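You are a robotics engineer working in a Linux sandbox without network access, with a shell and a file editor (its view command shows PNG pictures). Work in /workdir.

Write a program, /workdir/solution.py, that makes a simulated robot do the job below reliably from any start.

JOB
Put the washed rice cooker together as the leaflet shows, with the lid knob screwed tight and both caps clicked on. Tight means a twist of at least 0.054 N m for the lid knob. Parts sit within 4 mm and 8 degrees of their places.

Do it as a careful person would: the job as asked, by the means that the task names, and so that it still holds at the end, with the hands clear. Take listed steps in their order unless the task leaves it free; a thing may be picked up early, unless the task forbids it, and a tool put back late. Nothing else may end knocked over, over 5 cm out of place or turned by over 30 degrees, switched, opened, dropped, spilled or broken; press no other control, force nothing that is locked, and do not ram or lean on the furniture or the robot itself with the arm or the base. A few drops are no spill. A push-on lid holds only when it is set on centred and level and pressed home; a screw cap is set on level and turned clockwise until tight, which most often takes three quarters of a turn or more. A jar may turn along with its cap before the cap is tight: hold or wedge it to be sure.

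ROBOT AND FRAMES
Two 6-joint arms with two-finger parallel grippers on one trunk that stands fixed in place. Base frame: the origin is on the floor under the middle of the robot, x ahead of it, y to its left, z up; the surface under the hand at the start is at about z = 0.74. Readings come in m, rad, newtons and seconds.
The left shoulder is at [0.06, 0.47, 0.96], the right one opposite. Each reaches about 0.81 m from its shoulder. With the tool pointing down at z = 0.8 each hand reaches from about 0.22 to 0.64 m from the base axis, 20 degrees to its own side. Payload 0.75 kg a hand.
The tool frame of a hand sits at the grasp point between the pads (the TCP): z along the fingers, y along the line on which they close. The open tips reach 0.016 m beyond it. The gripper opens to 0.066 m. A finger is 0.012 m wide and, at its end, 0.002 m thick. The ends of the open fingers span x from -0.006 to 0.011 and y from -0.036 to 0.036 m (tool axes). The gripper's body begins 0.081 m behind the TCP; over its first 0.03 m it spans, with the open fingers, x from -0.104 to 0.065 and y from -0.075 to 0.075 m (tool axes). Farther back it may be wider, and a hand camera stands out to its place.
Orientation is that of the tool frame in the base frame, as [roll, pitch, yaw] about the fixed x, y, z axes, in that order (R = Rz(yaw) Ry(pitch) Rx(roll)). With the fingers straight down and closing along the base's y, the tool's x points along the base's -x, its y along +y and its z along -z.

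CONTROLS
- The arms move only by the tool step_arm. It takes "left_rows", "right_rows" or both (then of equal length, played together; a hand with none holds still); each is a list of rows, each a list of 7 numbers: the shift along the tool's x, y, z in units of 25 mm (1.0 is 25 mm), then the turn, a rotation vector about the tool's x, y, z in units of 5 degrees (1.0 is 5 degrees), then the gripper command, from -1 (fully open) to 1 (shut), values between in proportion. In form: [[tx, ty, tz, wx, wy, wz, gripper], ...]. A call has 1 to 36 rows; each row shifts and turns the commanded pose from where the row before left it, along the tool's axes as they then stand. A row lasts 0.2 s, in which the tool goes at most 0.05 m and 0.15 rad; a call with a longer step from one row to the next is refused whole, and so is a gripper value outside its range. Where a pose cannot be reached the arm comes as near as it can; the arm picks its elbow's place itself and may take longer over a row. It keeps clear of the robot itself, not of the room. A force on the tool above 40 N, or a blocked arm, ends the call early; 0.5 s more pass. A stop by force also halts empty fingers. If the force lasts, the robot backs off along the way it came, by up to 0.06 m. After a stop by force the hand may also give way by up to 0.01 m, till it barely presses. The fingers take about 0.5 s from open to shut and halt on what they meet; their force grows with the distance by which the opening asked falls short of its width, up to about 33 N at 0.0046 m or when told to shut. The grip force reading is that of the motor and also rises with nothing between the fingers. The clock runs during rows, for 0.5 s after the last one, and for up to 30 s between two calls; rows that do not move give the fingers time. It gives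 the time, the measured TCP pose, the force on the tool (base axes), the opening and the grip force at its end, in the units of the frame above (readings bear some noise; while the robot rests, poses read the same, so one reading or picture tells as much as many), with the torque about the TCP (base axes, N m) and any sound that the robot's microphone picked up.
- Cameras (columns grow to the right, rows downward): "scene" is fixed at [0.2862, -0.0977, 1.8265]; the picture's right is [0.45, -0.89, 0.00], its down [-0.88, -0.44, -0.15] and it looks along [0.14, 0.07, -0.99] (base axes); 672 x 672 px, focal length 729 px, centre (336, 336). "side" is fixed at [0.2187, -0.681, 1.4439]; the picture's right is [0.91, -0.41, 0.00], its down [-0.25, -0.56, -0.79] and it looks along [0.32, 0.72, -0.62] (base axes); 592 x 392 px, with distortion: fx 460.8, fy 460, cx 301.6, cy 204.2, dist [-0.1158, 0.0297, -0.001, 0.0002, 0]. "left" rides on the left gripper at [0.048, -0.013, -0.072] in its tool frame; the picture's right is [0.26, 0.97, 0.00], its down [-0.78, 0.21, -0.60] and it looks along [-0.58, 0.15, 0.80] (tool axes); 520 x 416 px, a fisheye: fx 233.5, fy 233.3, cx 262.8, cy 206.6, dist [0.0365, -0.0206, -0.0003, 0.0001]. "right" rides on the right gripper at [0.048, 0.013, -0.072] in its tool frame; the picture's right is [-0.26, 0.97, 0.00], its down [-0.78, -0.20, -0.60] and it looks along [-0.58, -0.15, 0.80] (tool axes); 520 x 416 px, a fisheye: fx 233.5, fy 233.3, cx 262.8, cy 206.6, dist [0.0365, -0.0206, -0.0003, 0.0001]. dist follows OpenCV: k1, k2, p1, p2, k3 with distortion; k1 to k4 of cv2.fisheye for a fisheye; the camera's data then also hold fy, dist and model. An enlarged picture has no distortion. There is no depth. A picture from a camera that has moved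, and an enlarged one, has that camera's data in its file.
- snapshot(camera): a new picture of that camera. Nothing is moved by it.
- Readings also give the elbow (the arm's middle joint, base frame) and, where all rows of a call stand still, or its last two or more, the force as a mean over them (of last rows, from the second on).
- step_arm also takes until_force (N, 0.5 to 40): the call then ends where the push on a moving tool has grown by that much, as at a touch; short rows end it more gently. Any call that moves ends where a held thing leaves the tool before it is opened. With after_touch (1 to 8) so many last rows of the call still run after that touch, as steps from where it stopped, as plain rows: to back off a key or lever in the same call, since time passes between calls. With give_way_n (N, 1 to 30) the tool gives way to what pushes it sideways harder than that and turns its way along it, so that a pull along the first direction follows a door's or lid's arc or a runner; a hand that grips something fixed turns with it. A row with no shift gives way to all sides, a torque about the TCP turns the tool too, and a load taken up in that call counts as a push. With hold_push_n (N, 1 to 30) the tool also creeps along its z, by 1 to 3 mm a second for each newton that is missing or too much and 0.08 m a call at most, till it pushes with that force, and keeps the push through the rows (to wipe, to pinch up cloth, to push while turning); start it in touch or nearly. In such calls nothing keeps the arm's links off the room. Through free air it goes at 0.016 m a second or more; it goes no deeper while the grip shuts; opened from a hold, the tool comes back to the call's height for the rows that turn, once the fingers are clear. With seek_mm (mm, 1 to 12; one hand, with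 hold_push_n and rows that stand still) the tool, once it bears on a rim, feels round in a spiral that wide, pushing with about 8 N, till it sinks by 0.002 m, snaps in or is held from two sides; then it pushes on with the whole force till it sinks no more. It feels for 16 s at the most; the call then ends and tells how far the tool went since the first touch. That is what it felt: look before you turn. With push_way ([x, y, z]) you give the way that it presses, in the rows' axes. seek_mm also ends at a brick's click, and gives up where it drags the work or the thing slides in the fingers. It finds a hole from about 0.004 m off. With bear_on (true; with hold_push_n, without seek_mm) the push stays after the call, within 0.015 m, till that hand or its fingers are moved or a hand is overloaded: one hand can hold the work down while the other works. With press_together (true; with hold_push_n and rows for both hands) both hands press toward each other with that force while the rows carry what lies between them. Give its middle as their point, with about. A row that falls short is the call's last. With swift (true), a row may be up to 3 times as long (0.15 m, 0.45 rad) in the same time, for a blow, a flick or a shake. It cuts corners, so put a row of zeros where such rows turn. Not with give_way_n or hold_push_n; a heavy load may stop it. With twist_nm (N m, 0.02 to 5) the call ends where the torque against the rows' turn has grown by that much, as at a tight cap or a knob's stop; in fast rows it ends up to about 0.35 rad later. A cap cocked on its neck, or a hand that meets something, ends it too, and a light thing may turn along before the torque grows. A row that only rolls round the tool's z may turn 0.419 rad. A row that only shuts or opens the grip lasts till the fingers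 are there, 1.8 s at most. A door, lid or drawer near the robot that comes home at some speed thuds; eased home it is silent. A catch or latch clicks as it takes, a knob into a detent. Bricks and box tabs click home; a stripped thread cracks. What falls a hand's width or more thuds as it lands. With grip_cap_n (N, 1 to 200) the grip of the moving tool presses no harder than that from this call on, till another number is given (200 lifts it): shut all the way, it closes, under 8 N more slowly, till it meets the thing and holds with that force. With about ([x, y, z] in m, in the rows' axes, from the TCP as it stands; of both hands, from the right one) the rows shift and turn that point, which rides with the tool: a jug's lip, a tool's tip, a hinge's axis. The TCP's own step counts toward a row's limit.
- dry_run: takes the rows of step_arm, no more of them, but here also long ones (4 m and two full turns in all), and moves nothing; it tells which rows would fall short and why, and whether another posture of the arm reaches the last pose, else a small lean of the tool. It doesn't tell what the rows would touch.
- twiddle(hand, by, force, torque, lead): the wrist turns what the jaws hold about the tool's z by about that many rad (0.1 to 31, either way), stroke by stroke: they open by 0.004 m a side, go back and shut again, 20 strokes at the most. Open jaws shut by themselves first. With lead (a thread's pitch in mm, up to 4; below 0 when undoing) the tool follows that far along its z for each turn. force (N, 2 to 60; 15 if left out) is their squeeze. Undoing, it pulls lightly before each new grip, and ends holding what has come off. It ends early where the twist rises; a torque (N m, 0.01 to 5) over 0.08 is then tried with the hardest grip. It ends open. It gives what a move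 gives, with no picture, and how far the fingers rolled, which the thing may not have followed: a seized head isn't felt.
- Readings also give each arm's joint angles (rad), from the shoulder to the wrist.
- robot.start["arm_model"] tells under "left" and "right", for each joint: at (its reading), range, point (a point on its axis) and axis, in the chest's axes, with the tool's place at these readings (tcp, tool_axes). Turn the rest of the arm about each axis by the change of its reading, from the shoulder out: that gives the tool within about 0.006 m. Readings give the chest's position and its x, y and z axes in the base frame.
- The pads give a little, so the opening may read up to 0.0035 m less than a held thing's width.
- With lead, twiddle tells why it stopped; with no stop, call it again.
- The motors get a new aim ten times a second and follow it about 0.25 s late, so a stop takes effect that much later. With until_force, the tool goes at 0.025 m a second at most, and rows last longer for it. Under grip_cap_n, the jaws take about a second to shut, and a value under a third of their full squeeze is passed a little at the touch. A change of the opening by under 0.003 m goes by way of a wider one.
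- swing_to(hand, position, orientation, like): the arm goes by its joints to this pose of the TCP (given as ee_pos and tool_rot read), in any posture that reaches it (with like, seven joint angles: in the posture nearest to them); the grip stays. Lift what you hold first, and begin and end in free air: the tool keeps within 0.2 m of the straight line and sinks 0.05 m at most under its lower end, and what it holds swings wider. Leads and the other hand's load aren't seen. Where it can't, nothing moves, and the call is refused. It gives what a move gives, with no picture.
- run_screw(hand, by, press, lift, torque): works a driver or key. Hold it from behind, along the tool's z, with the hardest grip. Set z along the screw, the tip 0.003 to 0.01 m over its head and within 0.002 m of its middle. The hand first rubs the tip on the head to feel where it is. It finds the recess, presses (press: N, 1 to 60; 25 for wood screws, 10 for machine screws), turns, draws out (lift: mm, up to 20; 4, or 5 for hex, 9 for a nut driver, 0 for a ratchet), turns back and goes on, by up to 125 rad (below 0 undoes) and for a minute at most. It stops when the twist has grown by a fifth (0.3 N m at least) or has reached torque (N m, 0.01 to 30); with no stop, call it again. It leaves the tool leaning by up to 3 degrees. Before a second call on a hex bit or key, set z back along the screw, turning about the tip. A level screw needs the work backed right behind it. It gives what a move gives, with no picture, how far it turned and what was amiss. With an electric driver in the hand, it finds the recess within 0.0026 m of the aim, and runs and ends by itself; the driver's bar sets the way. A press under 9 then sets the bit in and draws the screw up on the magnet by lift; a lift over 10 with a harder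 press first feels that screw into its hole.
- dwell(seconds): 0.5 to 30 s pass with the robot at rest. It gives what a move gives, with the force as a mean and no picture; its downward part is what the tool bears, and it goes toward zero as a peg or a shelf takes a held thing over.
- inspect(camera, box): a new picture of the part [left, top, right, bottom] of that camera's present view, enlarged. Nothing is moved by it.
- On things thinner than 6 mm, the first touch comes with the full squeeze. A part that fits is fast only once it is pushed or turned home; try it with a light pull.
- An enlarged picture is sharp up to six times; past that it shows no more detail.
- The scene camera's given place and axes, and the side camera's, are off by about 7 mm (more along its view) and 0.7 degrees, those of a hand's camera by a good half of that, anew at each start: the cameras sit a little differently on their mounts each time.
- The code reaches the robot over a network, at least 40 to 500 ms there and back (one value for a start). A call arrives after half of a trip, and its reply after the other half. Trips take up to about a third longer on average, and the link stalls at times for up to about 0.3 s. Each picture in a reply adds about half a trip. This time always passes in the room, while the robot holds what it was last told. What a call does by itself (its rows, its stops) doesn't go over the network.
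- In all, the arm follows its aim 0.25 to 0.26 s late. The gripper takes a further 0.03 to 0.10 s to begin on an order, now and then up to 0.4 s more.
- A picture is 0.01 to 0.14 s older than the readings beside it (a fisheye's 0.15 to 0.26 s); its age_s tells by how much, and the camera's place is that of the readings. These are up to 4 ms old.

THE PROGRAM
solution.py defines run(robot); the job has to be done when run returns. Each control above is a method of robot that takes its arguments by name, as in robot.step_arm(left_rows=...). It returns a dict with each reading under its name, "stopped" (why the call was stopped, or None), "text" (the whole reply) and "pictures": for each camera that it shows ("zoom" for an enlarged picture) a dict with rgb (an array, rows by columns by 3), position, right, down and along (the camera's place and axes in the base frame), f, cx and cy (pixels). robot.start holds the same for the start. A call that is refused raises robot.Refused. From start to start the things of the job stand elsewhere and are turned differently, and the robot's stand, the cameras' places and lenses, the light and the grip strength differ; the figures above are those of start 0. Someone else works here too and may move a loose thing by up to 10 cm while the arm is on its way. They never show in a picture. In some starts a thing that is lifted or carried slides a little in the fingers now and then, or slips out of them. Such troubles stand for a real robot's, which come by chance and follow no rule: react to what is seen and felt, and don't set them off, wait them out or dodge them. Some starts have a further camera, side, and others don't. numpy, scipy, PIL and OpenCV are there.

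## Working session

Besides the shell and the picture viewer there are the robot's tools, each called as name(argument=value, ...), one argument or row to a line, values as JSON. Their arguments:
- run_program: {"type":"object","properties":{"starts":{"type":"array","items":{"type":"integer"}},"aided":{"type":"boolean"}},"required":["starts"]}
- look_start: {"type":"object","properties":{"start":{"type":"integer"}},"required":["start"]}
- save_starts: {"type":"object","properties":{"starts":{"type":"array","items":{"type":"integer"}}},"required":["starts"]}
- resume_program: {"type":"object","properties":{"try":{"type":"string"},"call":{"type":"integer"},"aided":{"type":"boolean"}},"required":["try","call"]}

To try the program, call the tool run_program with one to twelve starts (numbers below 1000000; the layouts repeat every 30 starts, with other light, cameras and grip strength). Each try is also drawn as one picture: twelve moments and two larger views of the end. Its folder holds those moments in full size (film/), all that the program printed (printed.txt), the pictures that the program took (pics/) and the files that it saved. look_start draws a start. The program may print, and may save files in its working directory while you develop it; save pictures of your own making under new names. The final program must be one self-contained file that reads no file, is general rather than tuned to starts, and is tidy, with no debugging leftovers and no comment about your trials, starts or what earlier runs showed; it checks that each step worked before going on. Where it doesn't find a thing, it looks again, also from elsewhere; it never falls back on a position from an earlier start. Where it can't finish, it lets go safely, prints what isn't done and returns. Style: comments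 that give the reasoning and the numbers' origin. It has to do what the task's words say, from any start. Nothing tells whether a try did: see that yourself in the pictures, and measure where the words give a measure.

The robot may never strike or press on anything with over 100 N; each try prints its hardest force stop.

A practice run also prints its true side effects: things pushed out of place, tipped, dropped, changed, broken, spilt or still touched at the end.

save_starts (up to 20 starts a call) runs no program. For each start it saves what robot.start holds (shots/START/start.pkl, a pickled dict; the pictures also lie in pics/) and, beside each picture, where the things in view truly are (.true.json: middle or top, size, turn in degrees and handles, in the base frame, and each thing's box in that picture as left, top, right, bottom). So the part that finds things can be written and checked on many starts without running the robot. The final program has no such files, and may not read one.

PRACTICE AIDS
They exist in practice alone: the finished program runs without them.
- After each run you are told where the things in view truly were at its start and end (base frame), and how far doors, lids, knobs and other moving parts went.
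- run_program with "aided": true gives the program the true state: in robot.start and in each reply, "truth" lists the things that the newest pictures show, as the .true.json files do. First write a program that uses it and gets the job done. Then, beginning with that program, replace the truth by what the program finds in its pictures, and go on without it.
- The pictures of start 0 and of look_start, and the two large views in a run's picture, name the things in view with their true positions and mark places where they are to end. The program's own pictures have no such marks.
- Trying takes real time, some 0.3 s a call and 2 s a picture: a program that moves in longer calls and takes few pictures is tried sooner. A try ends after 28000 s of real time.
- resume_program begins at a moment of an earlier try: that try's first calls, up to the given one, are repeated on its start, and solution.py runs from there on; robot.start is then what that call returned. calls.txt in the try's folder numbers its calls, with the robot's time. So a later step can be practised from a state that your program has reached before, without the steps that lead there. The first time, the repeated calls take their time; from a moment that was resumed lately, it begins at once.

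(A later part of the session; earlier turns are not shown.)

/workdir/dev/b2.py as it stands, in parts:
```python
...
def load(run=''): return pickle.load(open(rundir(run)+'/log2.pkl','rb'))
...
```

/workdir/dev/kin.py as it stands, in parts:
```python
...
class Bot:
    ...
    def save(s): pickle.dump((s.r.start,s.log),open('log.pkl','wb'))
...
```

run_program(
  starts=[350,351,352,353,354,355,356,357,358,359],
)

```text
start 350: the program ran to its end; ended at 1332 s after 732 calls; force stops 0; side effects: none; picture: runs/062_start350/film.png
truly, at the start (base frame, m): inner pot middle [0.586, 0.279, 0.789], turned -90.0 degrees; steam basket middle [0.419, 0.279, 0.768], turned -90.0 degrees; cooker lid middle [0.55, -0.168, 0.769], turned -157.0 degrees; drip cup middle [0.348, 0.114, 0.769], turned -76.0 degrees; paddle holder middle [0.349, -0.158, 0.771], turned 26.0 degrees; rice paddle middle [0.406, -0.222, 0.824], turned -90.0 degrees; lid knob middle [0.338, -0.239, 0.761], turned -44.0 degrees; vent cap middle [0.397, 0.1, 0.757], turned 78.0 degrees; switch cap middle [0.361, -0.003, 0.757], turned 104.0 degrees; tamari flask middle [0.366, -0.355, 0.756], turned -87.0 degrees; mirin flask middle [0.441, -0.355, 0.756], turned -94.0 degrees; walnut board middle [0.501, 0.054, 0.761], turned -90.0 degrees; rice cooker middle [0.551, 0.065, 0.802], turned -90.0 degrees; starch packet middle [0.521, -0.353, 0.758], turned -85.0 degrees; sesame tin middle [0.606, -0.31, 0.759], turned -82.0 degrees
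truly, at the end (base frame, m): inner pot middle [0.569, 0.054, 0.834], turned -70.0 degrees; steam basket middle [0.568, 0.053, 0.867], turned -119.0 degrees; cooker lid middle [0.566, 0.054, 0.889], turned -92.0 degrees; drip cup middle [0.566, 0.155, 0.819], turned -90.0 degrees; paddle holder middle [0.566, -0.043, 0.821], turned -92.0 degrees; rice paddle middle [0.568, -0.047, 0.876], turned -92.0 degrees; lid knob middle [0.566, 0.054, 0.908], turned 27.0 degrees; vent cap middle [0.604, 0.052, 0.9], turned -44.0 degrees; switch cap middle [0.469, 0.054, 0.801], turned 88.0 degrees; tamari flask middle [0.366, -0.355, 0.756], turned -87.0 degrees; brown carton left bottom flap middle [0.386, -0.525, 0.748], turned to 0.0 degrees (shut 90.0, open 0.0); brown carton front bottom flap middle [0.382, -0.555, 0.742], turned to 0.0 degrees (shut 90.0, open 0.0); dinner tray middle [0.444, 0.534, 0.749], turned -90.0 degrees; mirin flask middle [0.441, -0.355, 0.756], turned -94.0 degrees; brown carton left wall middle [0.466, -0.525, 0.748], turned to 2.0 degrees (shut 90.0, open 0.0); brown carton middle [0.466, -0.555, 0.742], turned -90.0 degrees
truly, parts that move: brown carton left bottom flap turns from 90 (shut) to 0 (open) degrees: 0 at the start, 0 to 0 on the way, 0 at the end; brown carton front bottom flap turns from 90 (shut) to 0 (open) degrees: 0 at the start, 0 to 0 on the way, 0 at the end; brown carton left wall turns from 90 (shut) to 0 (open) degrees: 2 at the start, 2 to 2 on the way, 2 at the end
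switch cap: the switch cap is not where it should be.
paddle: the paddle is not where it should be.
The rice cooker is put together.

start 351: the program ran to its end; ended at 2484 s after 1332 calls; force stops 0; side effects: none; picture: runs/062_start351/film.png
truly, at the start (base frame, m): inner pot middle [0.636, 0.329, 0.789], turned -90.0 degrees; steam basket middle [0.469, 0.329, 0.768], turned -90.0 degrees; cooker lid middle [0.626, -0.075, 0.769], turned -4.0 degrees; drip cup middle [0.441, 0.163, 0.769], turned 42.0 degrees; paddle holder middle [0.397, -0.145, 0.771], turned 179.0 degrees; rice paddle middle [0.456, -0.172, 0.824], turned -90.0 degrees; lid knob middle [0.418, 0.23, 0.761], turned -174.0 degrees; vent cap middle [0.517, -0.025, 0.757], turned 84.0 degrees; switch cap middle [0.39, -0.048, 0.757], turned -114.0 degrees; tamari flask middle [0.416, -0.305, 0.756], turned -87.0 degrees; mirin flask middle [0.491, -0.305, 0.756], turned -94.0 degrees; walnut board middle [0.551, 0.104, 0.761], turned -90.0 degrees; rice cooker middle [0.601, 0.115, 0.802], turned -90.0 degrees; starch packet middle [0.571, -0.303, 0.758], turned -85.0 degrees; sesame tin middle [0.656, -0.26, 0.759], turned -82.0 degrees
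truly, at the end (base frame, m): inner pot middle [0.613, 0.101, 0.834], turned -137.0 degrees; steam basket middle [0.613, 0.102, 0.867], turned 147.0 degrees; cooker lid middle [0.612, 0.102, 0.889], turned -94.0 degrees; drip cup middle [0.621, 0.202, 0.819], turned 85.0 degrees; paddle holder middle [0.605, 0.006, 0.821], turned -96.0 degrees; rice paddle middle [0.509, -0.171, 0.79], turned -90.0 degrees; lid knob middle [0.612, 0.102, 0.908], turned 107.0 degrees; vent cap middle [0.65, 0.099, 0.9], turned -5.0 degrees; switch cap middle [0.516, 0.11, 0.801], turned -95.0 degrees; brown carton left bottom flap middle [0.436, -0.475, 0.748], turned to 0.0 degrees (shut 90.0, open 0.0); brown carton front bottom flap middle [0.432, -0.505, 0.742], turned to 0.0 degrees (shut 90.0, open 0.0); tamari flask middle [0.416, -0.305, 0.756], turned -87.0 degrees; dinner tray middle [0.494, 0.584, 0.749], turned -90.0 degrees; brown carton left wall middle [0.516, -0.475, 0.748], turned to 2.0 degrees (shut 90.0, open 0.0); brown carton middle [0.516, -0.505, 0.742], turned -90.0 degrees; mirin flask middle [0.491, -0.305, 0.756], turned -94.0 degrees
truly, parts that move: brown carton left bottom flap turns from 90 (shut) to 0 (open) degrees: 0 at the start, 0 to 0 on the way, 0 at the end; brown carton front bottom flap turns from 90 (shut) to 0 (open) degrees: 0 at the start, 0 to 0 on the way, 0 at the end; brown carton left wall turns from 90 (shut) to 0 (open) degrees: 2 at the start, 2 to 2 on the way, 2 at the end; brown carton back bottom flap turns from 90 (shut) to 0 (open) degrees: 0 at the start, 0 to 0 on the way, 0 at the end; brown carton left top flap turns from 90 (shut) to 0 (open) degrees: 0 at the start, 0 to 0 on the way, 0 at the end
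paddle holder: the paddle holder is not where it should be.
paddle: stopped in row 4 (left hand): the arm was blocked; the commanded pose is now the measured one.
paddle: the paddle has turned too far in the fingers.
paddle: the paddle has turned too far in the fingers.
paddle: the fingers do not hold it.
paddle: the fingers do not hold it.
paddle: the fingers do not hold it.
paddle: the paddle is not where it should be.
paddle: the fingers do not hold it.
paddle: the fingers do not hold it.
paddle: the paddle is not where it should be.
paddle: the paddle is not where it should be.
paddle: the fingers do not hold it.
paddle: the fingers do not hold it.
paddle: the fingers do not hold it.
paddle: the paddle is not where it should be.
paddle: the fingers do not hold it.
paddle: the fingers do not hold it.
Not done: paddle.

start 352: the program ran to its end; ended at 1096 s after 684 calls; force stops 0; side effects: none; picture: runs/062_start352/film.png
truly, at the start (base frame, m): inner pot middle [0.536, 0.229, 0.789], turned -90.0 degrees; steam basket middle [0.339, 0.212, 0.768], turned 170.0 degrees; cooker lid middle [0.578, -0.22, 0.769], turned -69.0 degrees; drip cup middle [0.41, -0.158, 0.769], turned 55.0 degrees; paddle holder middle [0.285, -0.301, 0.771], turned -20.0 degrees; rice paddle middle [0.356, -0.272, 0.824], turned -90.0 degrees; lid knob middle [0.308, -0.155, 0.761], turned 38.0 degrees; vent cap middle [0.276, -0.225, 0.747], turned 121.0 degrees; switch cap middle [0.291, -0.081, 0.757], turned -60.0 degrees; rice cooker middle [0.501, 0.015, 0.802], turned -90.0 degrees; walnut board middle [0.451, 0.004, 0.761], turned -90.0 degrees; tamari flask middle [0.316, -0.405, 0.756], turned -87.0 degrees; mirin flask middle [0.391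, -0.405, 0.756], turned -94.0 degrees; green teacup middle [0.674, 0.139, 0.773], turned -90.0 degrees; white cruet middle [0.666, 0.219, 0.778], turned -50.0 degrees; starch packet middle [0.471, -0.403, 0.758], turned -85.0 degrees
truly, at the end (base frame, m): inner pot middle [0.518, 0.002, 0.834], turned 161.0 degrees; steam basket middle [0.516, 0.004, 0.867], turned 45.0 degrees; cooker lid middle [0.517, 0.003, 0.889], turned -92.0 degrees; drip cup middle [0.516, 0.105, 0.819], turned 90.0 degrees; paddle holder middle [0.516, -0.093, 0.821], turned -90.0 degrees; rice paddle middle [0.516, -0.099, 0.876], turned -90.0 degrees; lid knob middle [0.517, 0.003, 0.908], turned 94.0 degrees; vent cap middle [0.554, 0.001, 0.9], turned 75.0 degrees; switch cap middle [0.419, 0.004, 0.801], turned -91.0 degrees; tamari flask middle [0.316, -0.405, 0.756], turned -87.0 degrees; mirin flask middle [0.391, -0.405, 0.756], turned -94.0 degrees; dinner tray middle [0.394, 0.484, 0.749], turned -90.0 degrees; brown carton left bottom flap middle [0.336, -0.575, 0.748], turned to 0.0 degrees (shut 90.0, open 0.0); starch packet middle [0.471, -0.403, 0.758], turned -85.0 degrees; brown carton front bottom flap middle [0.332, -0.605, 0.742], turned to 0.0 degrees (shut 90.0, open 0.0); brown carton left wall middle [0.416, -0.575, 0.748], turned to 2.0 degrees (shut 90.0, open 0.0)
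truly, parts that move: brown carton left bottom flap turns from 90 (shut) to 0 (open) degrees: 0 at the start, 0 to 0 on the way, 0 at the end; brown carton front bottom flap turns from 90 (shut) to 0 (open) degrees: 0 at the start, 0 to 0 on the way, 0 at the end; brown carton left wall turns from 90 (shut) to 0 (open) degrees: 2 at the start, 2 to 2 on the way, 2 at the end
The rice cooker is put together.

start 353: the program ran to its end; ended at 1120 s after 666 calls; force stops 0; side effects: none; picture: runs/062_start353/film.png
truly, at the start (base frame, m): inner pot middle [0.536, 0.279, 0.789], turned -90.0 degrees; steam basket middle [0.369, 0.279, 0.768], turned -90.0 degrees; cooker lid middle [0.604, -0.162, 0.769], turned 65.0 degrees; drip cup middle [0.376, 0.161, 0.769], turned -2.0 degrees; paddle holder middle [0.351, 0.029, 0.771], turned 164.0 degrees; rice paddle middle [0.356, -0.222, 0.824], turned -90.0 degrees; lid knob middle [0.294, -0.169, 0.761], turned -173.0 degrees; vent cap middle [0.338, 0.094, 0.757], turned 16.0 degrees; switch cap middle [0.442, -0.192, 0.757], turned 60.0 degrees; rice cooker middle [0.501, 0.065, 0.802], turned -90.0 degrees; walnut board middle [0.451, 0.054, 0.761], turned -90.0 degrees; tamari flask middle [0.316, -0.355, 0.756], turned -87.0 degrees; mirin flask middle [0.391, -0.355, 0.756], turned -94.0 degrees; green teacup middle [0.674, 0.189, 0.773], turned -90.0 degrees; white cruet middle [0.666, 0.269, 0.778], turned -50.0 degrees
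truly, at the end (base frame, m): inner pot middle [0.517, 0.053, 0.834], turned 177.0 degrees; steam basket middle [0.516, 0.053, 0.867], turned -47.0 degrees; cooker lid middle [0.516, 0.054, 0.889], turned -89.0 degrees; drip cup middle [0.516, 0.155, 0.819], turned -90.0 degrees; paddle holder middle [0.516, -0.043, 0.821], turned -90.0 degrees; rice paddle middle [0.518, -0.048, 0.876], turned 91.0 degrees; lid knob middle [0.516, 0.054, 0.908], turned -145.0 degrees; vent cap middle [0.554, 0.055, 0.9], turned 136.0 degrees; switch cap middle [0.419, 0.054, 0.801], turned -90.0 degrees; tamari flask middle [0.316, -0.355, 0.756], turned -87.0 degrees; brown carton left bottom flap middle [0.336, -0.525, 0.748], turned to 0.0 degrees (shut 90.0, open 0.0); dinner tray middle [0.394, 0.534, 0.749], turned -90.0 degrees; mirin flask middle [0.391, -0.355, 0.756], turned -94.0 degrees; brown carton front bottom flap middle [0.332, -0.555, 0.742], turned to 0.0 degrees (shut 90.0, open 0.0); brown carton left wall middle [0.416, -0.525, 0.748], turned to 2.0 degrees (shut 90.0, open 0.0); brown carton middle [0.416, -0.555, 0.742], turned -90.0 degrees
truly, parts that move: brown carton left bottom flap turns from 90 (shut) to 0 (open) degrees: 0 at the start, 0 to 0 on the way, 0 at the end; brown carton front bottom flap turns from 90 (shut) to 0 (open) degrees: 0 at the start, 0 to 0 on the way, 0 at the end; brown carton left wall turns from 90 (shut) to 0 (open) degrees: 2 at the start, 2 to 2 on the way, 2 at the end; brown carton left top flap turns from 90 (shut) to 0 (open) degrees: 0 at the start, 0 to 0 on the way, 0 at the end; brown carton front top flap turns from 90 (shut) to 0 (open) degrees: 0 at the start, 0 to 0 on the way, 0 at the end
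The rice cooker is put together.

start 354: the program ran to its end; ended at 1264 s after 671 calls; force stops 0; side effects: none; picture: runs/062_start354/film.png
truly, at the start (base frame, m): inner pot middle [0.576, 0.292, 0.789], turned -179.0 degrees; steam basket middle [0.419, 0.279, 0.768], turned -90.0 degrees; cooker lid middle [0.677, -0.153, 0.767], turned 9.0 degrees; drip cup middle [0.4, 0.084, 0.769], turned 147.0 degrees; paddle holder middle [0.313, -0.208, 0.761], turned -175.0 degrees; rice paddle middle [0.406, -0.222, 0.824], turned -90.0 degrees; lid knob middle [0.317, -0.132, 0.751], turned 28.0 degrees; vent cap middle [0.313, 0.172, 0.747], turned 139.0 degrees; switch cap middle [0.432, 0.012, 0.757], turned -97.0 degrees; rice cooker middle [0.551, 0.065, 0.802], turned -90.0 degrees; walnut board middle [0.501, 0.054, 0.761], turned -90.0 degrees; tamari flask middle [0.366, -0.355, 0.756], turned -87.0 degrees; mirin flask middle [0.441, -0.355, 0.756], turned -94.0 degrees; starch packet middle [0.521, -0.353, 0.758], turned -85.0 degrees; sesame tin middle [0.606, -0.31, 0.759], turned -82.0 degrees
truly, at the end (base frame, m): inner pot middle [0.568, 0.053, 0.834], turned 165.0 degrees; steam basket middle [0.567, 0.053, 0.867], turned 135.0 degrees; cooker lid middle [0.566, 0.054, 0.889], turned -93.0 degrees; drip cup middle [0.566, 0.154, 0.819], turned 89.0 degrees; paddle holder middle [0.565, -0.043, 0.821], turned -91.0 degrees; rice paddle middle [0.566, -0.05, 0.876], turned -91.0 degrees; lid knob middle [0.566, 0.054, 0.908], turned 27.0 degrees; vent cap middle [0.604, 0.052, 0.9], turned -13.0 degrees; switch cap middle [0.469, 0.055, 0.801], turned -92.0 degrees; tamari flask middle [0.366, -0.355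, 0.756], turned -87.0 degrees; brown carton left bottom flap middle [0.386, -0.525, 0.748], turned to 0.0 degrees (shut 90.0, open 0.0); brown carton front bottom flap middle [0.382, -0.555, 0.742], turned to 0.0 degrees (shut 90.0, open 0.0); mirin flask middle [0.441, -0.355, 0.756], turned -94.0 degrees; dinner tray middle [0.444, 0.534, 0.749], turned -90.0 degrees; brown carton left wall middle [0.466, -0.525, 0.748], turned to 2.0 degrees (shut 90.0, open 0.0); brown carton middle [0.466, -0.555, 0.742], turned -90.0 degrees
truly, parts that move: brown carton left bottom flap turns from 90 (shut) to 0 (open) degrees: 0 at the start, 0 to 0 on the way, 0 at the end; brown carton front bottom flap turns from 90 (shut) to 0 (open) degrees: 0 at the start, 0 to 0 on the way, 0 at the end; brown carton left wall turns from 90 (shut) to 0 (open) degrees: 2 at the start, 2 to 2 on the way, 2 at the end
The rice cooker is put together.

start 355: the program ran to its end; ended at 1352 s after 745 calls; force stops 0; side effects: none; picture: runs/062_start355/film.png
truly, at the start (base frame, m): inner pot middle [0.586, 0.279, 0.789], turned -90.0 degrees; steam basket middle [0.373, 0.284, 0.768], turned 62.0 degrees; cooker lid middle [0.574, -0.141, 0.769], turned -171.0 degrees; drip cup middle [0.324, -0.091, 0.765], turned -88.0 degrees; paddle holder middle [0.416, -0.075, 0.771], turned 79.0 degrees; rice paddle middle [0.406, -0.222, 0.824], turned -90.0 degrees; lid knob middle [0.326, -0.189, 0.757], turned -169.0 degrees; vent cap middle [0.46, -0.241, 0.757], turned 32.0 degrees; switch cap middle [0.34, 0.048, 0.757], turned -89.0 degrees; walnut board middle [0.501, 0.054, 0.761], turned -90.0 degrees; rice cooker middle [0.551, 0.065, 0.802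], turned -90.0 degrees; tamari flask middle [0.366, -0.355, 0.756], turned -87.0 degrees; mirin flask middle [0.441, -0.355, 0.756], turned -94.0 degrees
truly, at the end (base frame, m): inner pot middle [0.568, 0.053, 0.834], turned -104.0 degrees; steam basket middle [0.566, 0.054, 0.867], turned 71.0 degrees; cooker lid middle [0.566, 0.053, 0.889], turned -91.0 degrees; drip cup middle [0.567, 0.155, 0.819], turned -90.0 degrees; paddle holder middle [0.567, -0.043, 0.821], turned -90.0 degrees; rice paddle middle [0.568, -0.049, 0.876], turned 89.0 degrees; lid knob middle [0.566, 0.053, 0.908], turned -112.0 degrees; vent cap middle [0.604, 0.053, 0.9], turned 91.0 degrees; switch cap middle [0.47, 0.054, 0.801], turned -90.0 degrees; tamari flask middle [0.366, -0.355, 0.756], turned -87.0 degrees; brown carton left bottom flap middle [0.386, -0.525, 0.748], turned to 0.0 degrees (shut 90.0, open 0.0); brown carton front bottom flap middle [0.382, -0.555, 0.742], turned to 0.0 degrees (shut 90.0, open 0.0); dinner tray middle [0.444, 0.534, 0.749], turned -90.0 degrees; mirin flask middle [0.441, -0.355, 0.756], turned -94.0 degrees; brown carton left wall middle [0.466, -0.525, 0.748], turned to 2.0 degrees (shut 90.0, open 0.0); brown carton middle [0.466, -0.555, 0.742], turned -90.0 degrees
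truly, parts that move: brown carton left bottom flap turns from 90 (shut) to 0 (open) degrees: 0 at the start, 0 to 0 on the way, 0 at the end; brown carton front bottom flap turns from 90 (shut) to 0 (open) degrees: 0 at the start, 0 to 0 on the way, 0 at the end; brown carton left wall turns from 90 (shut) to 0 (open) degrees: 2 at the start, 2 to 2 on the way, 2 at the end
The rice cooker is put together.

start 356: the program ran to its end; ended at 1375 s after 850 calls; force stops 0; side effects: none; picture: runs/062_start356/film.png
truly, at the start (base frame, m): inner pot middle [0.586, 0.279, 0.789], turned -90.0 degrees; steam basket middle [0.419, 0.279, 0.768], turned -90.0 degrees; cooker lid middle [0.61, -0.15, 0.769], turned 80.0 degrees; drip cup middle [0.4, -0.001, 0.769], turned 124.0 degrees; paddle holder middle [0.335, -0.152, 0.771], turned -34.0 degrees; rice paddle middle [0.406, -0.222, 0.824], turned -90.0 degrees; lid knob middle [0.322, 0.095, 0.756], turned -73.0 degrees; vent cap middle [0.326, -0.027, 0.751], turned 156.0 degrees; switch cap middle [0.395, -0.182, 0.757], turned 74.0 degrees; tamari flask middle [0.366, -0.355, 0.756], turned -87.0 degrees; rice cooker middle [0.551, 0.065, 0.802], turned -90.0 degrees; walnut board middle [0.501, 0.054, 0.761], turned -90.0 degrees; mirin flask middle [0.441, -0.355, 0.756], turned -94.0 degrees; starch packet middle [0.521, -0.353, 0.758], turned -85.0 degrees; sesame tin middle [0.606, -0.31, 0.759], turned -82.0 degrees
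truly, at the end (base frame, m): inner pot middle [0.569, 0.054, 0.834], turned -83.0 degrees; steam basket middle [0.568, 0.053, 0.867], turned -85.0 degrees; cooker lid middle [0.568, 0.055, 0.889], turned -92.0 degrees; drip cup middle [0.566, 0.155, 0.819], turned 90.0 degrees; paddle holder middle [0.566, -0.043, 0.821], turned -94.0 degrees; rice paddle middle [0.566, -0.046, 0.876], turned -94.0 degrees; lid knob middle [0.568, 0.055, 0.908], turned 29.0 degrees; vent cap middle [0.606, 0.053, 0.9], turned -165.0 degrees; switch cap middle [0.47, 0.054, 0.801], turned -91.0 degrees; tamari flask middle [0.366, -0.355, 0.756], turned -87.0 degrees; brown carton left bottom flap middle [0.386, -0.525, 0.748], turned to 0.0 degrees (shut 90.0, open 0.0); brown carton front bottom flap middle [0.382, -0.555, 0.742], turned to 0.0 degrees (shut 90.0, open 0.0); dinner tray middle [0.444, 0.534, 0.749], turned -90.0 degrees; mirin flask middle [0.441, -0.355, 0.756], turned -94.0 degrees; brown carton left wall middle [0.466, -0.525, 0.748], turned to 2.0 degrees (shut 90.0, open 0.0); brown carton middle [0.466, -0.555, 0.742], turned -90.0 degrees
truly, parts that move: brown carton left bottom flap turns from 90 (shut) to 0 (open) degrees: 0 at the start, 0 to 0 on the way, 0 at the end; brown carton front bottom flap turns from 90 (shut) to 0 (open) degrees: 0 at the start, 0 to 0 on the way, 0 at the end; brown carton left wall turns from 90 (shut) to 0 (open) degrees: 2 at the start, 2 to 2 on the way, 2 at the end; brown carton left top flap turns from 90 (shut) to 0 (open) degrees: 0 at the start, 0 to 0 on the way, 0 at the end
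lid: the fingers do not hold it.
The rice cooker is put together.

start 357: the program ran to its end; ended at 1144 s after 694 calls; force stops 0; side effects: none; picture: runs/062_start357/film.png
truly, at the start (base frame, m): inner pot middle [0.586, 0.279, 0.789], turned -90.0 degrees; steam basket middle [0.371, 0.271, 0.768], turned -14.0 degrees; cooker lid middle [0.604, -0.148, 0.769], turned -81.0 degrees; drip cup middle [0.443, -0.082, 0.769], turned -161.0 degrees; paddle holder middle [0.364, -0.118, 0.771], turned 111.0 degrees; rice paddle middle [0.406, -0.222, 0.824], turned -90.0 degrees; lid knob middle [0.313, 0.0, 0.751], turned 66.0 degrees; vent cap middle [0.321, -0.047, 0.747], turned 114.0 degrees; switch cap middle [0.497, -0.107, 0.757], turned -39.0 degrees; tamari flask middle [0.366, -0.355, 0.756], turned -87.0 degrees; mirin flask middle [0.441, -0.355, 0.756], turned -94.0 degrees; walnut board middle [0.501, 0.054, 0.761], turned -90.0 degrees; rice cooker middle [0.551, 0.065, 0.802], turned -90.0 degrees; starch packet middle [0.521, -0.353, 0.758], turned -85.0 degrees; sesame tin middle [0.606, -0.31, 0.759], turned -82.0 degrees
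truly, at the end (base frame, m): inner pot middle [0.568, 0.055, 0.834], turned -87.0 degrees; steam basket middle [0.567, 0.054, 0.867], turned -102.0 degrees; cooker lid middle [0.567, 0.054, 0.889], turned -89.0 degrees; drip cup middle [0.565, 0.155, 0.819], turned -90.0 degrees; paddle holder middle [0.566, -0.043, 0.821], turned -90.0 degrees; rice paddle middle [0.568, -0.047, 0.876], turned 90.0 degrees; lid knob middle [0.567, 0.054, 0.908], turned 38.0 degrees; vent cap middle [0.605, 0.054, 0.9], turned -4.0 degrees; switch cap middle [0.469, 0.054, 0.801], turned 90.0 degrees; tamari flask middle [0.366, -0.355, 0.756], turned -87.0 degrees; brown carton left bottom flap middle [0.386, -0.525, 0.748], turned to 0.0 degrees (shut 90.0, open 0.0); dinner tray middle [0.444, 0.534, 0.749], turned -90.0 degrees; brown carton front bottom flap middle [0.382, -0.555, 0.742], turned to 0.0 degrees (shut 90.0, open 0.0); mirin flask middle [0.441, -0.355, 0.756], turned -94.0 degrees; brown carton left wall middle [0.466, -0.525, 0.748], turned to 2.0 degrees (shut 90.0, open 0.0); brown carton middle [0.466, -0.555, 0.742], turned -90.0 degrees
truly, parts that move: brown carton left bottom flap turns from 90 (shut) to 0 (open) degrees: 0 at the start, 0 to 0 on the way, 0 at the end; brown carton front bottom flap turns from 90 (shut) to 0 (open) degrees: 0 at the start, 0 to 0 on the way, 0 at the end; brown carton left wall turns from 90 (shut) to 0 (open) degrees: 2 at the start, 2 to 2 on the way, 2 at the end
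The rice cooker is put together.

start 358: the program ran to its end; ended at 1322 s after 699 calls; force stops 0; side effects: none; picture: runs/062_start358/film.png
truly, at the start (base frame, m): inner pot middle [0.586, 0.279, 0.789], turned -90.0 degrees; steam basket middle [0.419, 0.279, 0.768], turned -90.0 degrees; cooker lid middle [0.553, -0.19, 0.769], turned 176.0 degrees; drip cup middle [0.317, -0.088, 0.764], turned -74.0 degrees; paddle holder middle [0.406, -0.155, 0.771], turned -64.0 degrees; rice paddle middle [0.406, -0.222, 0.824], turned -90.0 degrees; lid knob middle [0.421, 0.068, 0.761], turned -153.0 degrees; vent cap middle [0.485, -0.077, 0.757], turned 88.0 degrees; switch cap middle [0.351, -0.239, 0.757], turned 163.0 degrees; rice cooker middle [0.551, 0.065, 0.802], turned -90.0 degrees; walnut board middle [0.501, 0.054, 0.761], turned -90.0 degrees; tamari flask middle [0.366, -0.355, 0.756], turned -87.0 degrees; mirin flask middle [0.441, -0.355, 0.756], turned -94.0 degrees; starch packet middle [0.521, -0.353, 0.758], turned -85.0 degrees; sesame tin middle [0.606, -0.31, 0.759], turned -82.0 degrees
truly, at the end (base frame, m): inner pot middle [0.567, 0.054, 0.834], turned -172.0 degrees; steam basket middle [0.567, 0.055, 0.867], turned 180.0 degrees; cooker lid middle [0.567, 0.055, 0.889], turned -91.0 degrees; drip cup middle [0.567, 0.154, 0.819], turned -90.0 degrees; paddle holder middle [0.566, -0.043, 0.821], turned -91.0 degrees; rice paddle middle [0.567, -0.047, 0.876], turned 88.0 degrees; lid knob middle [0.567, 0.055, 0.908], turned 162.0 degrees; vent cap middle [0.605, 0.054, 0.9], turned -16.0 degrees; switch cap middle [0.469, 0.054, 0.801], turned -91.0 degrees; tamari flask middle [0.366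, -0.355, 0.756], turned -87.0 degrees; brown carton left bottom flap middle [0.386, -0.525, 0.748], turned to 0.0 degrees (shut 90.0, open 0.0); brown carton front bottom flap middle [0.382, -0.555, 0.742], turned to 0.0 degrees (shut 90.0, open 0.0); dinner tray middle [0.444, 0.534, 0.749], turned -90.0 degrees; mirin flask middle [0.441, -0.355, 0.756], turned -94.0 degrees; brown carton left wall middle [0.466, -0.525, 0.748], turned to 2.0 degrees (shut 90.0, open 0.0); brown carton middle [0.466, -0.555, 0.742], turned -90.0 degrees
truly, parts that move: brown carton left bottom flap turns from 90 (shut) to 0 (open) degrees: 0 at the start, 0 to 0 on the way, 0 at the end; brown carton front bottom flap turns from 90 (shut) to 0 (open) degrees: 0 at the start, 0 to 0 on the way, 0 at the end; brown carton left wall turns from 90 (shut) to 0 (open) degrees: 2 at the start, 2 to 2 on the way, 2 at the end
The rice cooker is put together.

start 359: the program ran to its end; ended at 1185 s after 745 calls; force stops 1, the hardest at 40 N; side effects: none; picture: runs/062_start359/film.png
truly, at the start (base frame, m): inner pot middle [0.536, 0.229, 0.789], turned -90.0 degrees; steam basket middle [0.385, 0.227, 0.768], turned 0.0 degrees; cooker lid middle [0.572, -0.216, 0.769], turned 129.0 degrees; drip cup middle [0.36, 0.122, 0.769], turned 153.0 degrees; paddle holder middle [0.434, -0.324, 0.765], turned 100.0 degrees; rice paddle middle [0.356, -0.272, 0.824], turned -90.0 degrees; lid knob middle [0.396, -0.233, 0.761], turned -157.0 degrees; vent cap middle [0.448, -0.244, 0.757], turned 47.0 degrees; switch cap middle [0.35, 0.044, 0.757], turned 30.0 degrees; rice cooker middle [0.501, 0.015, 0.802], turned -90.0 degrees; walnut board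 middle [0.451, 0.004, 0.761], turned -90.0 degrees; mirin flask middle [0.391, -0.405, 0.756], turned -94.0 degrees; tamari flask middle [0.316, -0.405, 0.756], turned -87.0 degrees; starch packet middle [0.471, -0.403, 0.758], turned -85.0 degrees; sesame tin middle [0.556, -0.36, 0.759], turned -82.0 degrees; ginger tin middle [0.561, -0.44, 0.76], turned -102.0 degrees
truly, at the end (base frame, m): inner pot middle [0.518, 0.002, 0.834], turned -61.0 degrees; steam basket middle [0.517, 0.003, 0.867], turned -3.0 degrees; cooker lid middle [0.516, 0.003, 0.889], turned -89.0 degrees; drip cup middle [0.517, 0.105, 0.819], turned 90.0 degrees; paddle holder middle [0.515, -0.093, 0.821], turned -90.0 degrees; rice paddle middle [0.514, -0.099, 0.876], turned -90.0 degrees; lid knob middle [0.516, 0.003, 0.908], turned -53.0 degrees; vent cap middle [0.554, 0.004, 0.9], turned 78.0 degrees; switch cap middle [0.419, 0.004, 0.801], turned 90.0 degrees; tamari flask middle [0.316, -0.405, 0.756], turned -87.0 degrees; mirin flask middle [0.387, -0.406, 0.756], turned -92.0 degrees; dinner tray middle [0.394, 0.484, 0.749], turned -90.0 degrees; brown carton left bottom flap middle [0.336, -0.575, 0.748], turned to 0.0 degrees (shut 90.0, open 0.0); starch packet middle [0.471, -0.403, 0.758], turned -85.0 degrees; brown carton left wall middle [0.416, -0.575, 0.748], turned to 2.0 degrees (shut 90.0, open 0.0); brown carton front bottom flap middle [0.332, -0.605, 0.742], turned to 0.0 degrees (shut 90.0, open 0.0)
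truly, parts that move: brown carton left bottom flap turns from 90 (shut) to 0 (open) degrees: 0 at the start, 0 to 0 on the way, 0 at the end; brown carton front bottom flap turns from 90 (shut) to 0 (open) degrees: 0 at the start, 0 to 0 on the way, 0 at the end; brown carton left wall turns from 90 (shut) to 0 (open) degrees: 2 at the start, 2 to 2 on the way, 2 at the end; brown carton left top flap turns from 90 (shut) to 0 (open) degrees: 0 at the start, 0 to 0 on the way, 0 at the end
paddle holder: stopped in row 3 (right hand): the force on the tool passed its limit at 40 N (the readings are from after the stop); the commanded pose is now the measured one.
paddle holder: something is in the way.
The rice cooker is put together.
```

View /workdir/runs/062_start351/film.png

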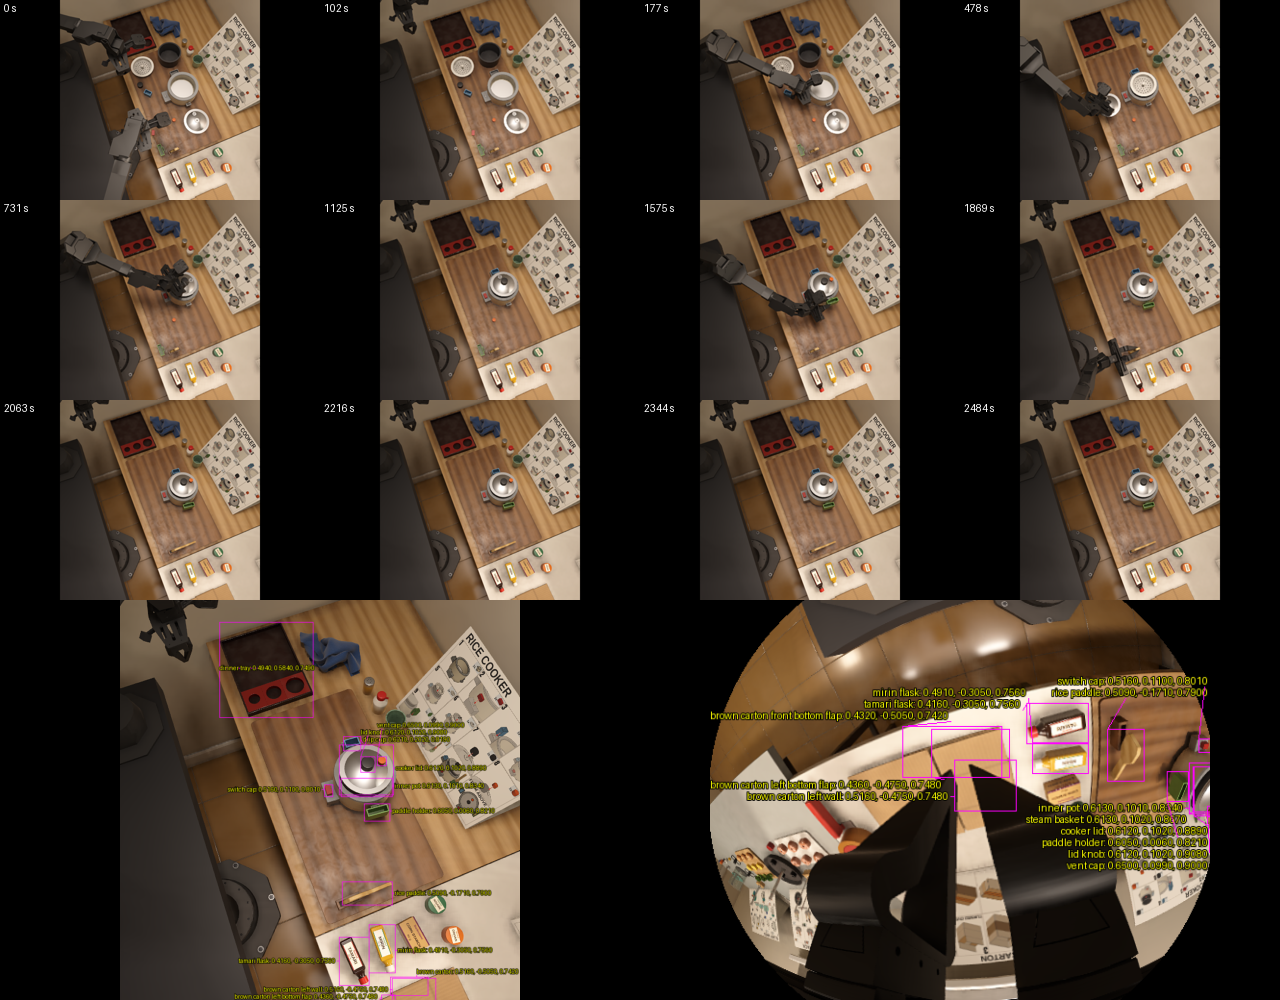

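```bash
cd /workdir/runs/062_start351 && cat > /workdir/dev/callpics.py <<'E'
"""maps picture files to call numbers for an unaided run"""
import glob,sys,json
def mapping(d):
    calls=[l.split() for l in open(d+'/calls.txt')]
    pc=[(int(c[0]),float(c[1]),c[3]) for c in calls if c[3] in('inspect','snapshot')]
    fs=sorted((f for f in glob.glob(d+'/pics/*.png') if not f.split('/')[-1].startswith('000')),key=lambda f:int(f.split('/')[-1].split('_')[0]))
    return list(zip(pc,fs)),len(pc),len(fs)
if __name__=='__main__':
    m,a,b=mapping(sys.argv[1]);print(a,b)
    lo,hi=int(sys.argv[2]),int(sys.argv[3])
    for (n,t,k),f in m:
        if lo<=n<=hi:
            j=json.load(open(f[:-3]+'json'));print(n,t,f.split('/')[-1],[round(x,2) for x in j['position']],end=' | ')
E
python3 /workdir/dev/callpics.py . 760 1060; grep -v "step_arm$\|inspect$\|snapshot$" calls.txt | head
```

```text
353 353
762 1478.6 823_zoom.png [0.51, -0.0, 0.84] | 763 1479.2 824_left.png [0.51, -0.0, 0.84] | 766 1485.9 827_zoom.png [0.51, -0.0, 0.88] | 770 1495.2 831_zoom.png [0.37, -0.21, 1.76] | 771 1496.0 832_scene.png [0.37, -0.21, 1.76] | 772 1496.6 833_zoom.png [0.37, -0.21, 1.76] | 774 1505.5 835_zoom.png [0.55, -0.12, 0.83] | 785 1530.2 846_zoom.png [0.43, 0.01, 0.89] | 795 1546.5 856_zoom.png [0.43, 0.01, 0.91] | 797 1553.5 858_zoom.png [0.37, -0.21, 1.76] | 798 1554.3 859_zoom.png [0.37, -0.21, 1.76] | 800 1559.6 861_zoom.png [0.32, 0.03, 0.83] | 811 1578.7 873_zoom.png [0.51, -0.0, 0.88] | 812 1579.2 874_left.png [0.51, -0.0, 0.88] | 828 1603.9 890_zoom.png [0.51, -0.0, 0.83] | 829 1604.4 891_left.png [0.51, -0.0, 0.83] | 832 1610.9 894_zoom.png [0.5, 0.0, 0.84] | 837 1623.3 899_zoom.png [0.37, -0.21, 1.76] | 838 1624.0 900_scene.png [0.37, -0.21, 1.76] | 839 1624.7 901_zoom.png [0.37, -0.21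, 1.76] | 840 1626.4 902_zoom.png [0.37, -0.21, 1.76] | 841 1627.6 903_zoom.png [0.37, -0.21, 1.76] | 842 1628.7 904_zoom.png [0.37, -0.21, 1.76] | 843 1630.3 905_zoom.png [0.37, -0.21, 1.76] | 845 1638.8 907_zoom.png [0.4, -0.19, 0.99] | 857 1660.4 919_zoom.png [0.56, -0.01, 1.05] | 858 1660.9 920_right.png [0.56, -0.01, 1.05] | 902 1728.7 965_zoom.png [0.56, -0.01, 1.05] | 903 1729.2 966_right.png [0.56, -0.01, 1.05] | 927 1774.1 990_zoom.png [0.37, -0.21, 1.76] | 928 1774.8 991_zoom.png [0.37, -0.21, 1.76] | 929 1775.4 992_scene.png [0.37, -0.21, 1.76] | 930 1776.0 993_zoom.png [0.37, -0.21, 1.76] | 931 1777.7 994_zoom.png [0.37, -0.21, 1.76] | 932 1778.8 995_zoom.png [0.37, -0.21, 1.76] | 933 1779.9 996_zoom.png [0.37, -0.21, 1.76] | 934 1781.5 997_zoom.png [0.37, -0.21, 1.76] | 936 1789.8 999_zoom.png [0.4, -0.19, 0.99] | 948 1811.3 1011_zoom.png [0.56, -0.01, 1.05] | 949 1811.8 1012_right.png [0.56, -0.01, 1.05] | 1056 1980.2 1121_zoom.png [0.37, -0.21, 1.76] | 1057 1981.0 1122_zoom.png [0.37, -0.21, 1.76] | 1058 1981.5 1123_scene.png [0.37, -0.21, 1.76] | 1059 1982.1 1124_zoom.png [0.37, -0.21, 1.76] | 1060 1983.4 1125_zoom.png [0.37, -0.21, 1.76] | 
```

```bash
cd /workdir/runs/062_start351 && cat > /workdir/dev/sheet.py <<'E'
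import sys,glob
from PIL import Image,ImageDraw
d,out,cols,size=sys.argv[1],sys.argv[2],int(sys.argv[3]),int(sys.argv[4]);ns=sys.argv[5:]
W=Image.new('RGB',(cols*size,-(-len(ns)//cols)*size))
for k,n in enumerate(ns):
    f=glob.glob(f'{d}/pics/{int(n):03d}_*.png')[0];im=Image.open(f).convert('RGB');im.thumbnail((size,size))
    im=im.point(lambda v:255*(v/255)**.75);ImageDraw.Draw(im).text((4,4),n,fill='yellow');W.paste(im,(k%cols*size,k//cols*size))
W.save(out)
E
python3 /workdir/dev/callpics.py . 690 761; python3 /workdir/dev/sheet.py . /workdir/v/a351.png 5 340 824 827 835 846 856 861 874 891 894 901 907 919 920 965 966 999 1011 1012 1124 1125
```

```text
353 353
693 1344.2 752_zoom.png [0.37, -0.21, 1.76] | 695 1348.9 754_zoom.png [0.53, 0.14, 0.96] | 710 1378.6 769_zoom.png [0.37, -0.21, 1.76] | 711 1379.3 770_zoom.png [0.37, -0.21, 1.76] | 712 1380.1 771_zoom.png [0.37, -0.21, 1.76] | 714 1385.8 773_zoom.png [0.41, -0.07, 0.89] | 723 1406.2 783_zoom.png [0.39, -0.05, 0.87] | 733 1422.3 793_zoom.png [0.39, -0.05, 0.89] | 736 1432.6 796_zoom.png [0.44, 0.15, 0.83] | 749 1459.5 809_zoom.png [0.51, -0.0, 0.88] | 750 1460.0 810_left.png [0.51, -0.0, 0.88] | 
```

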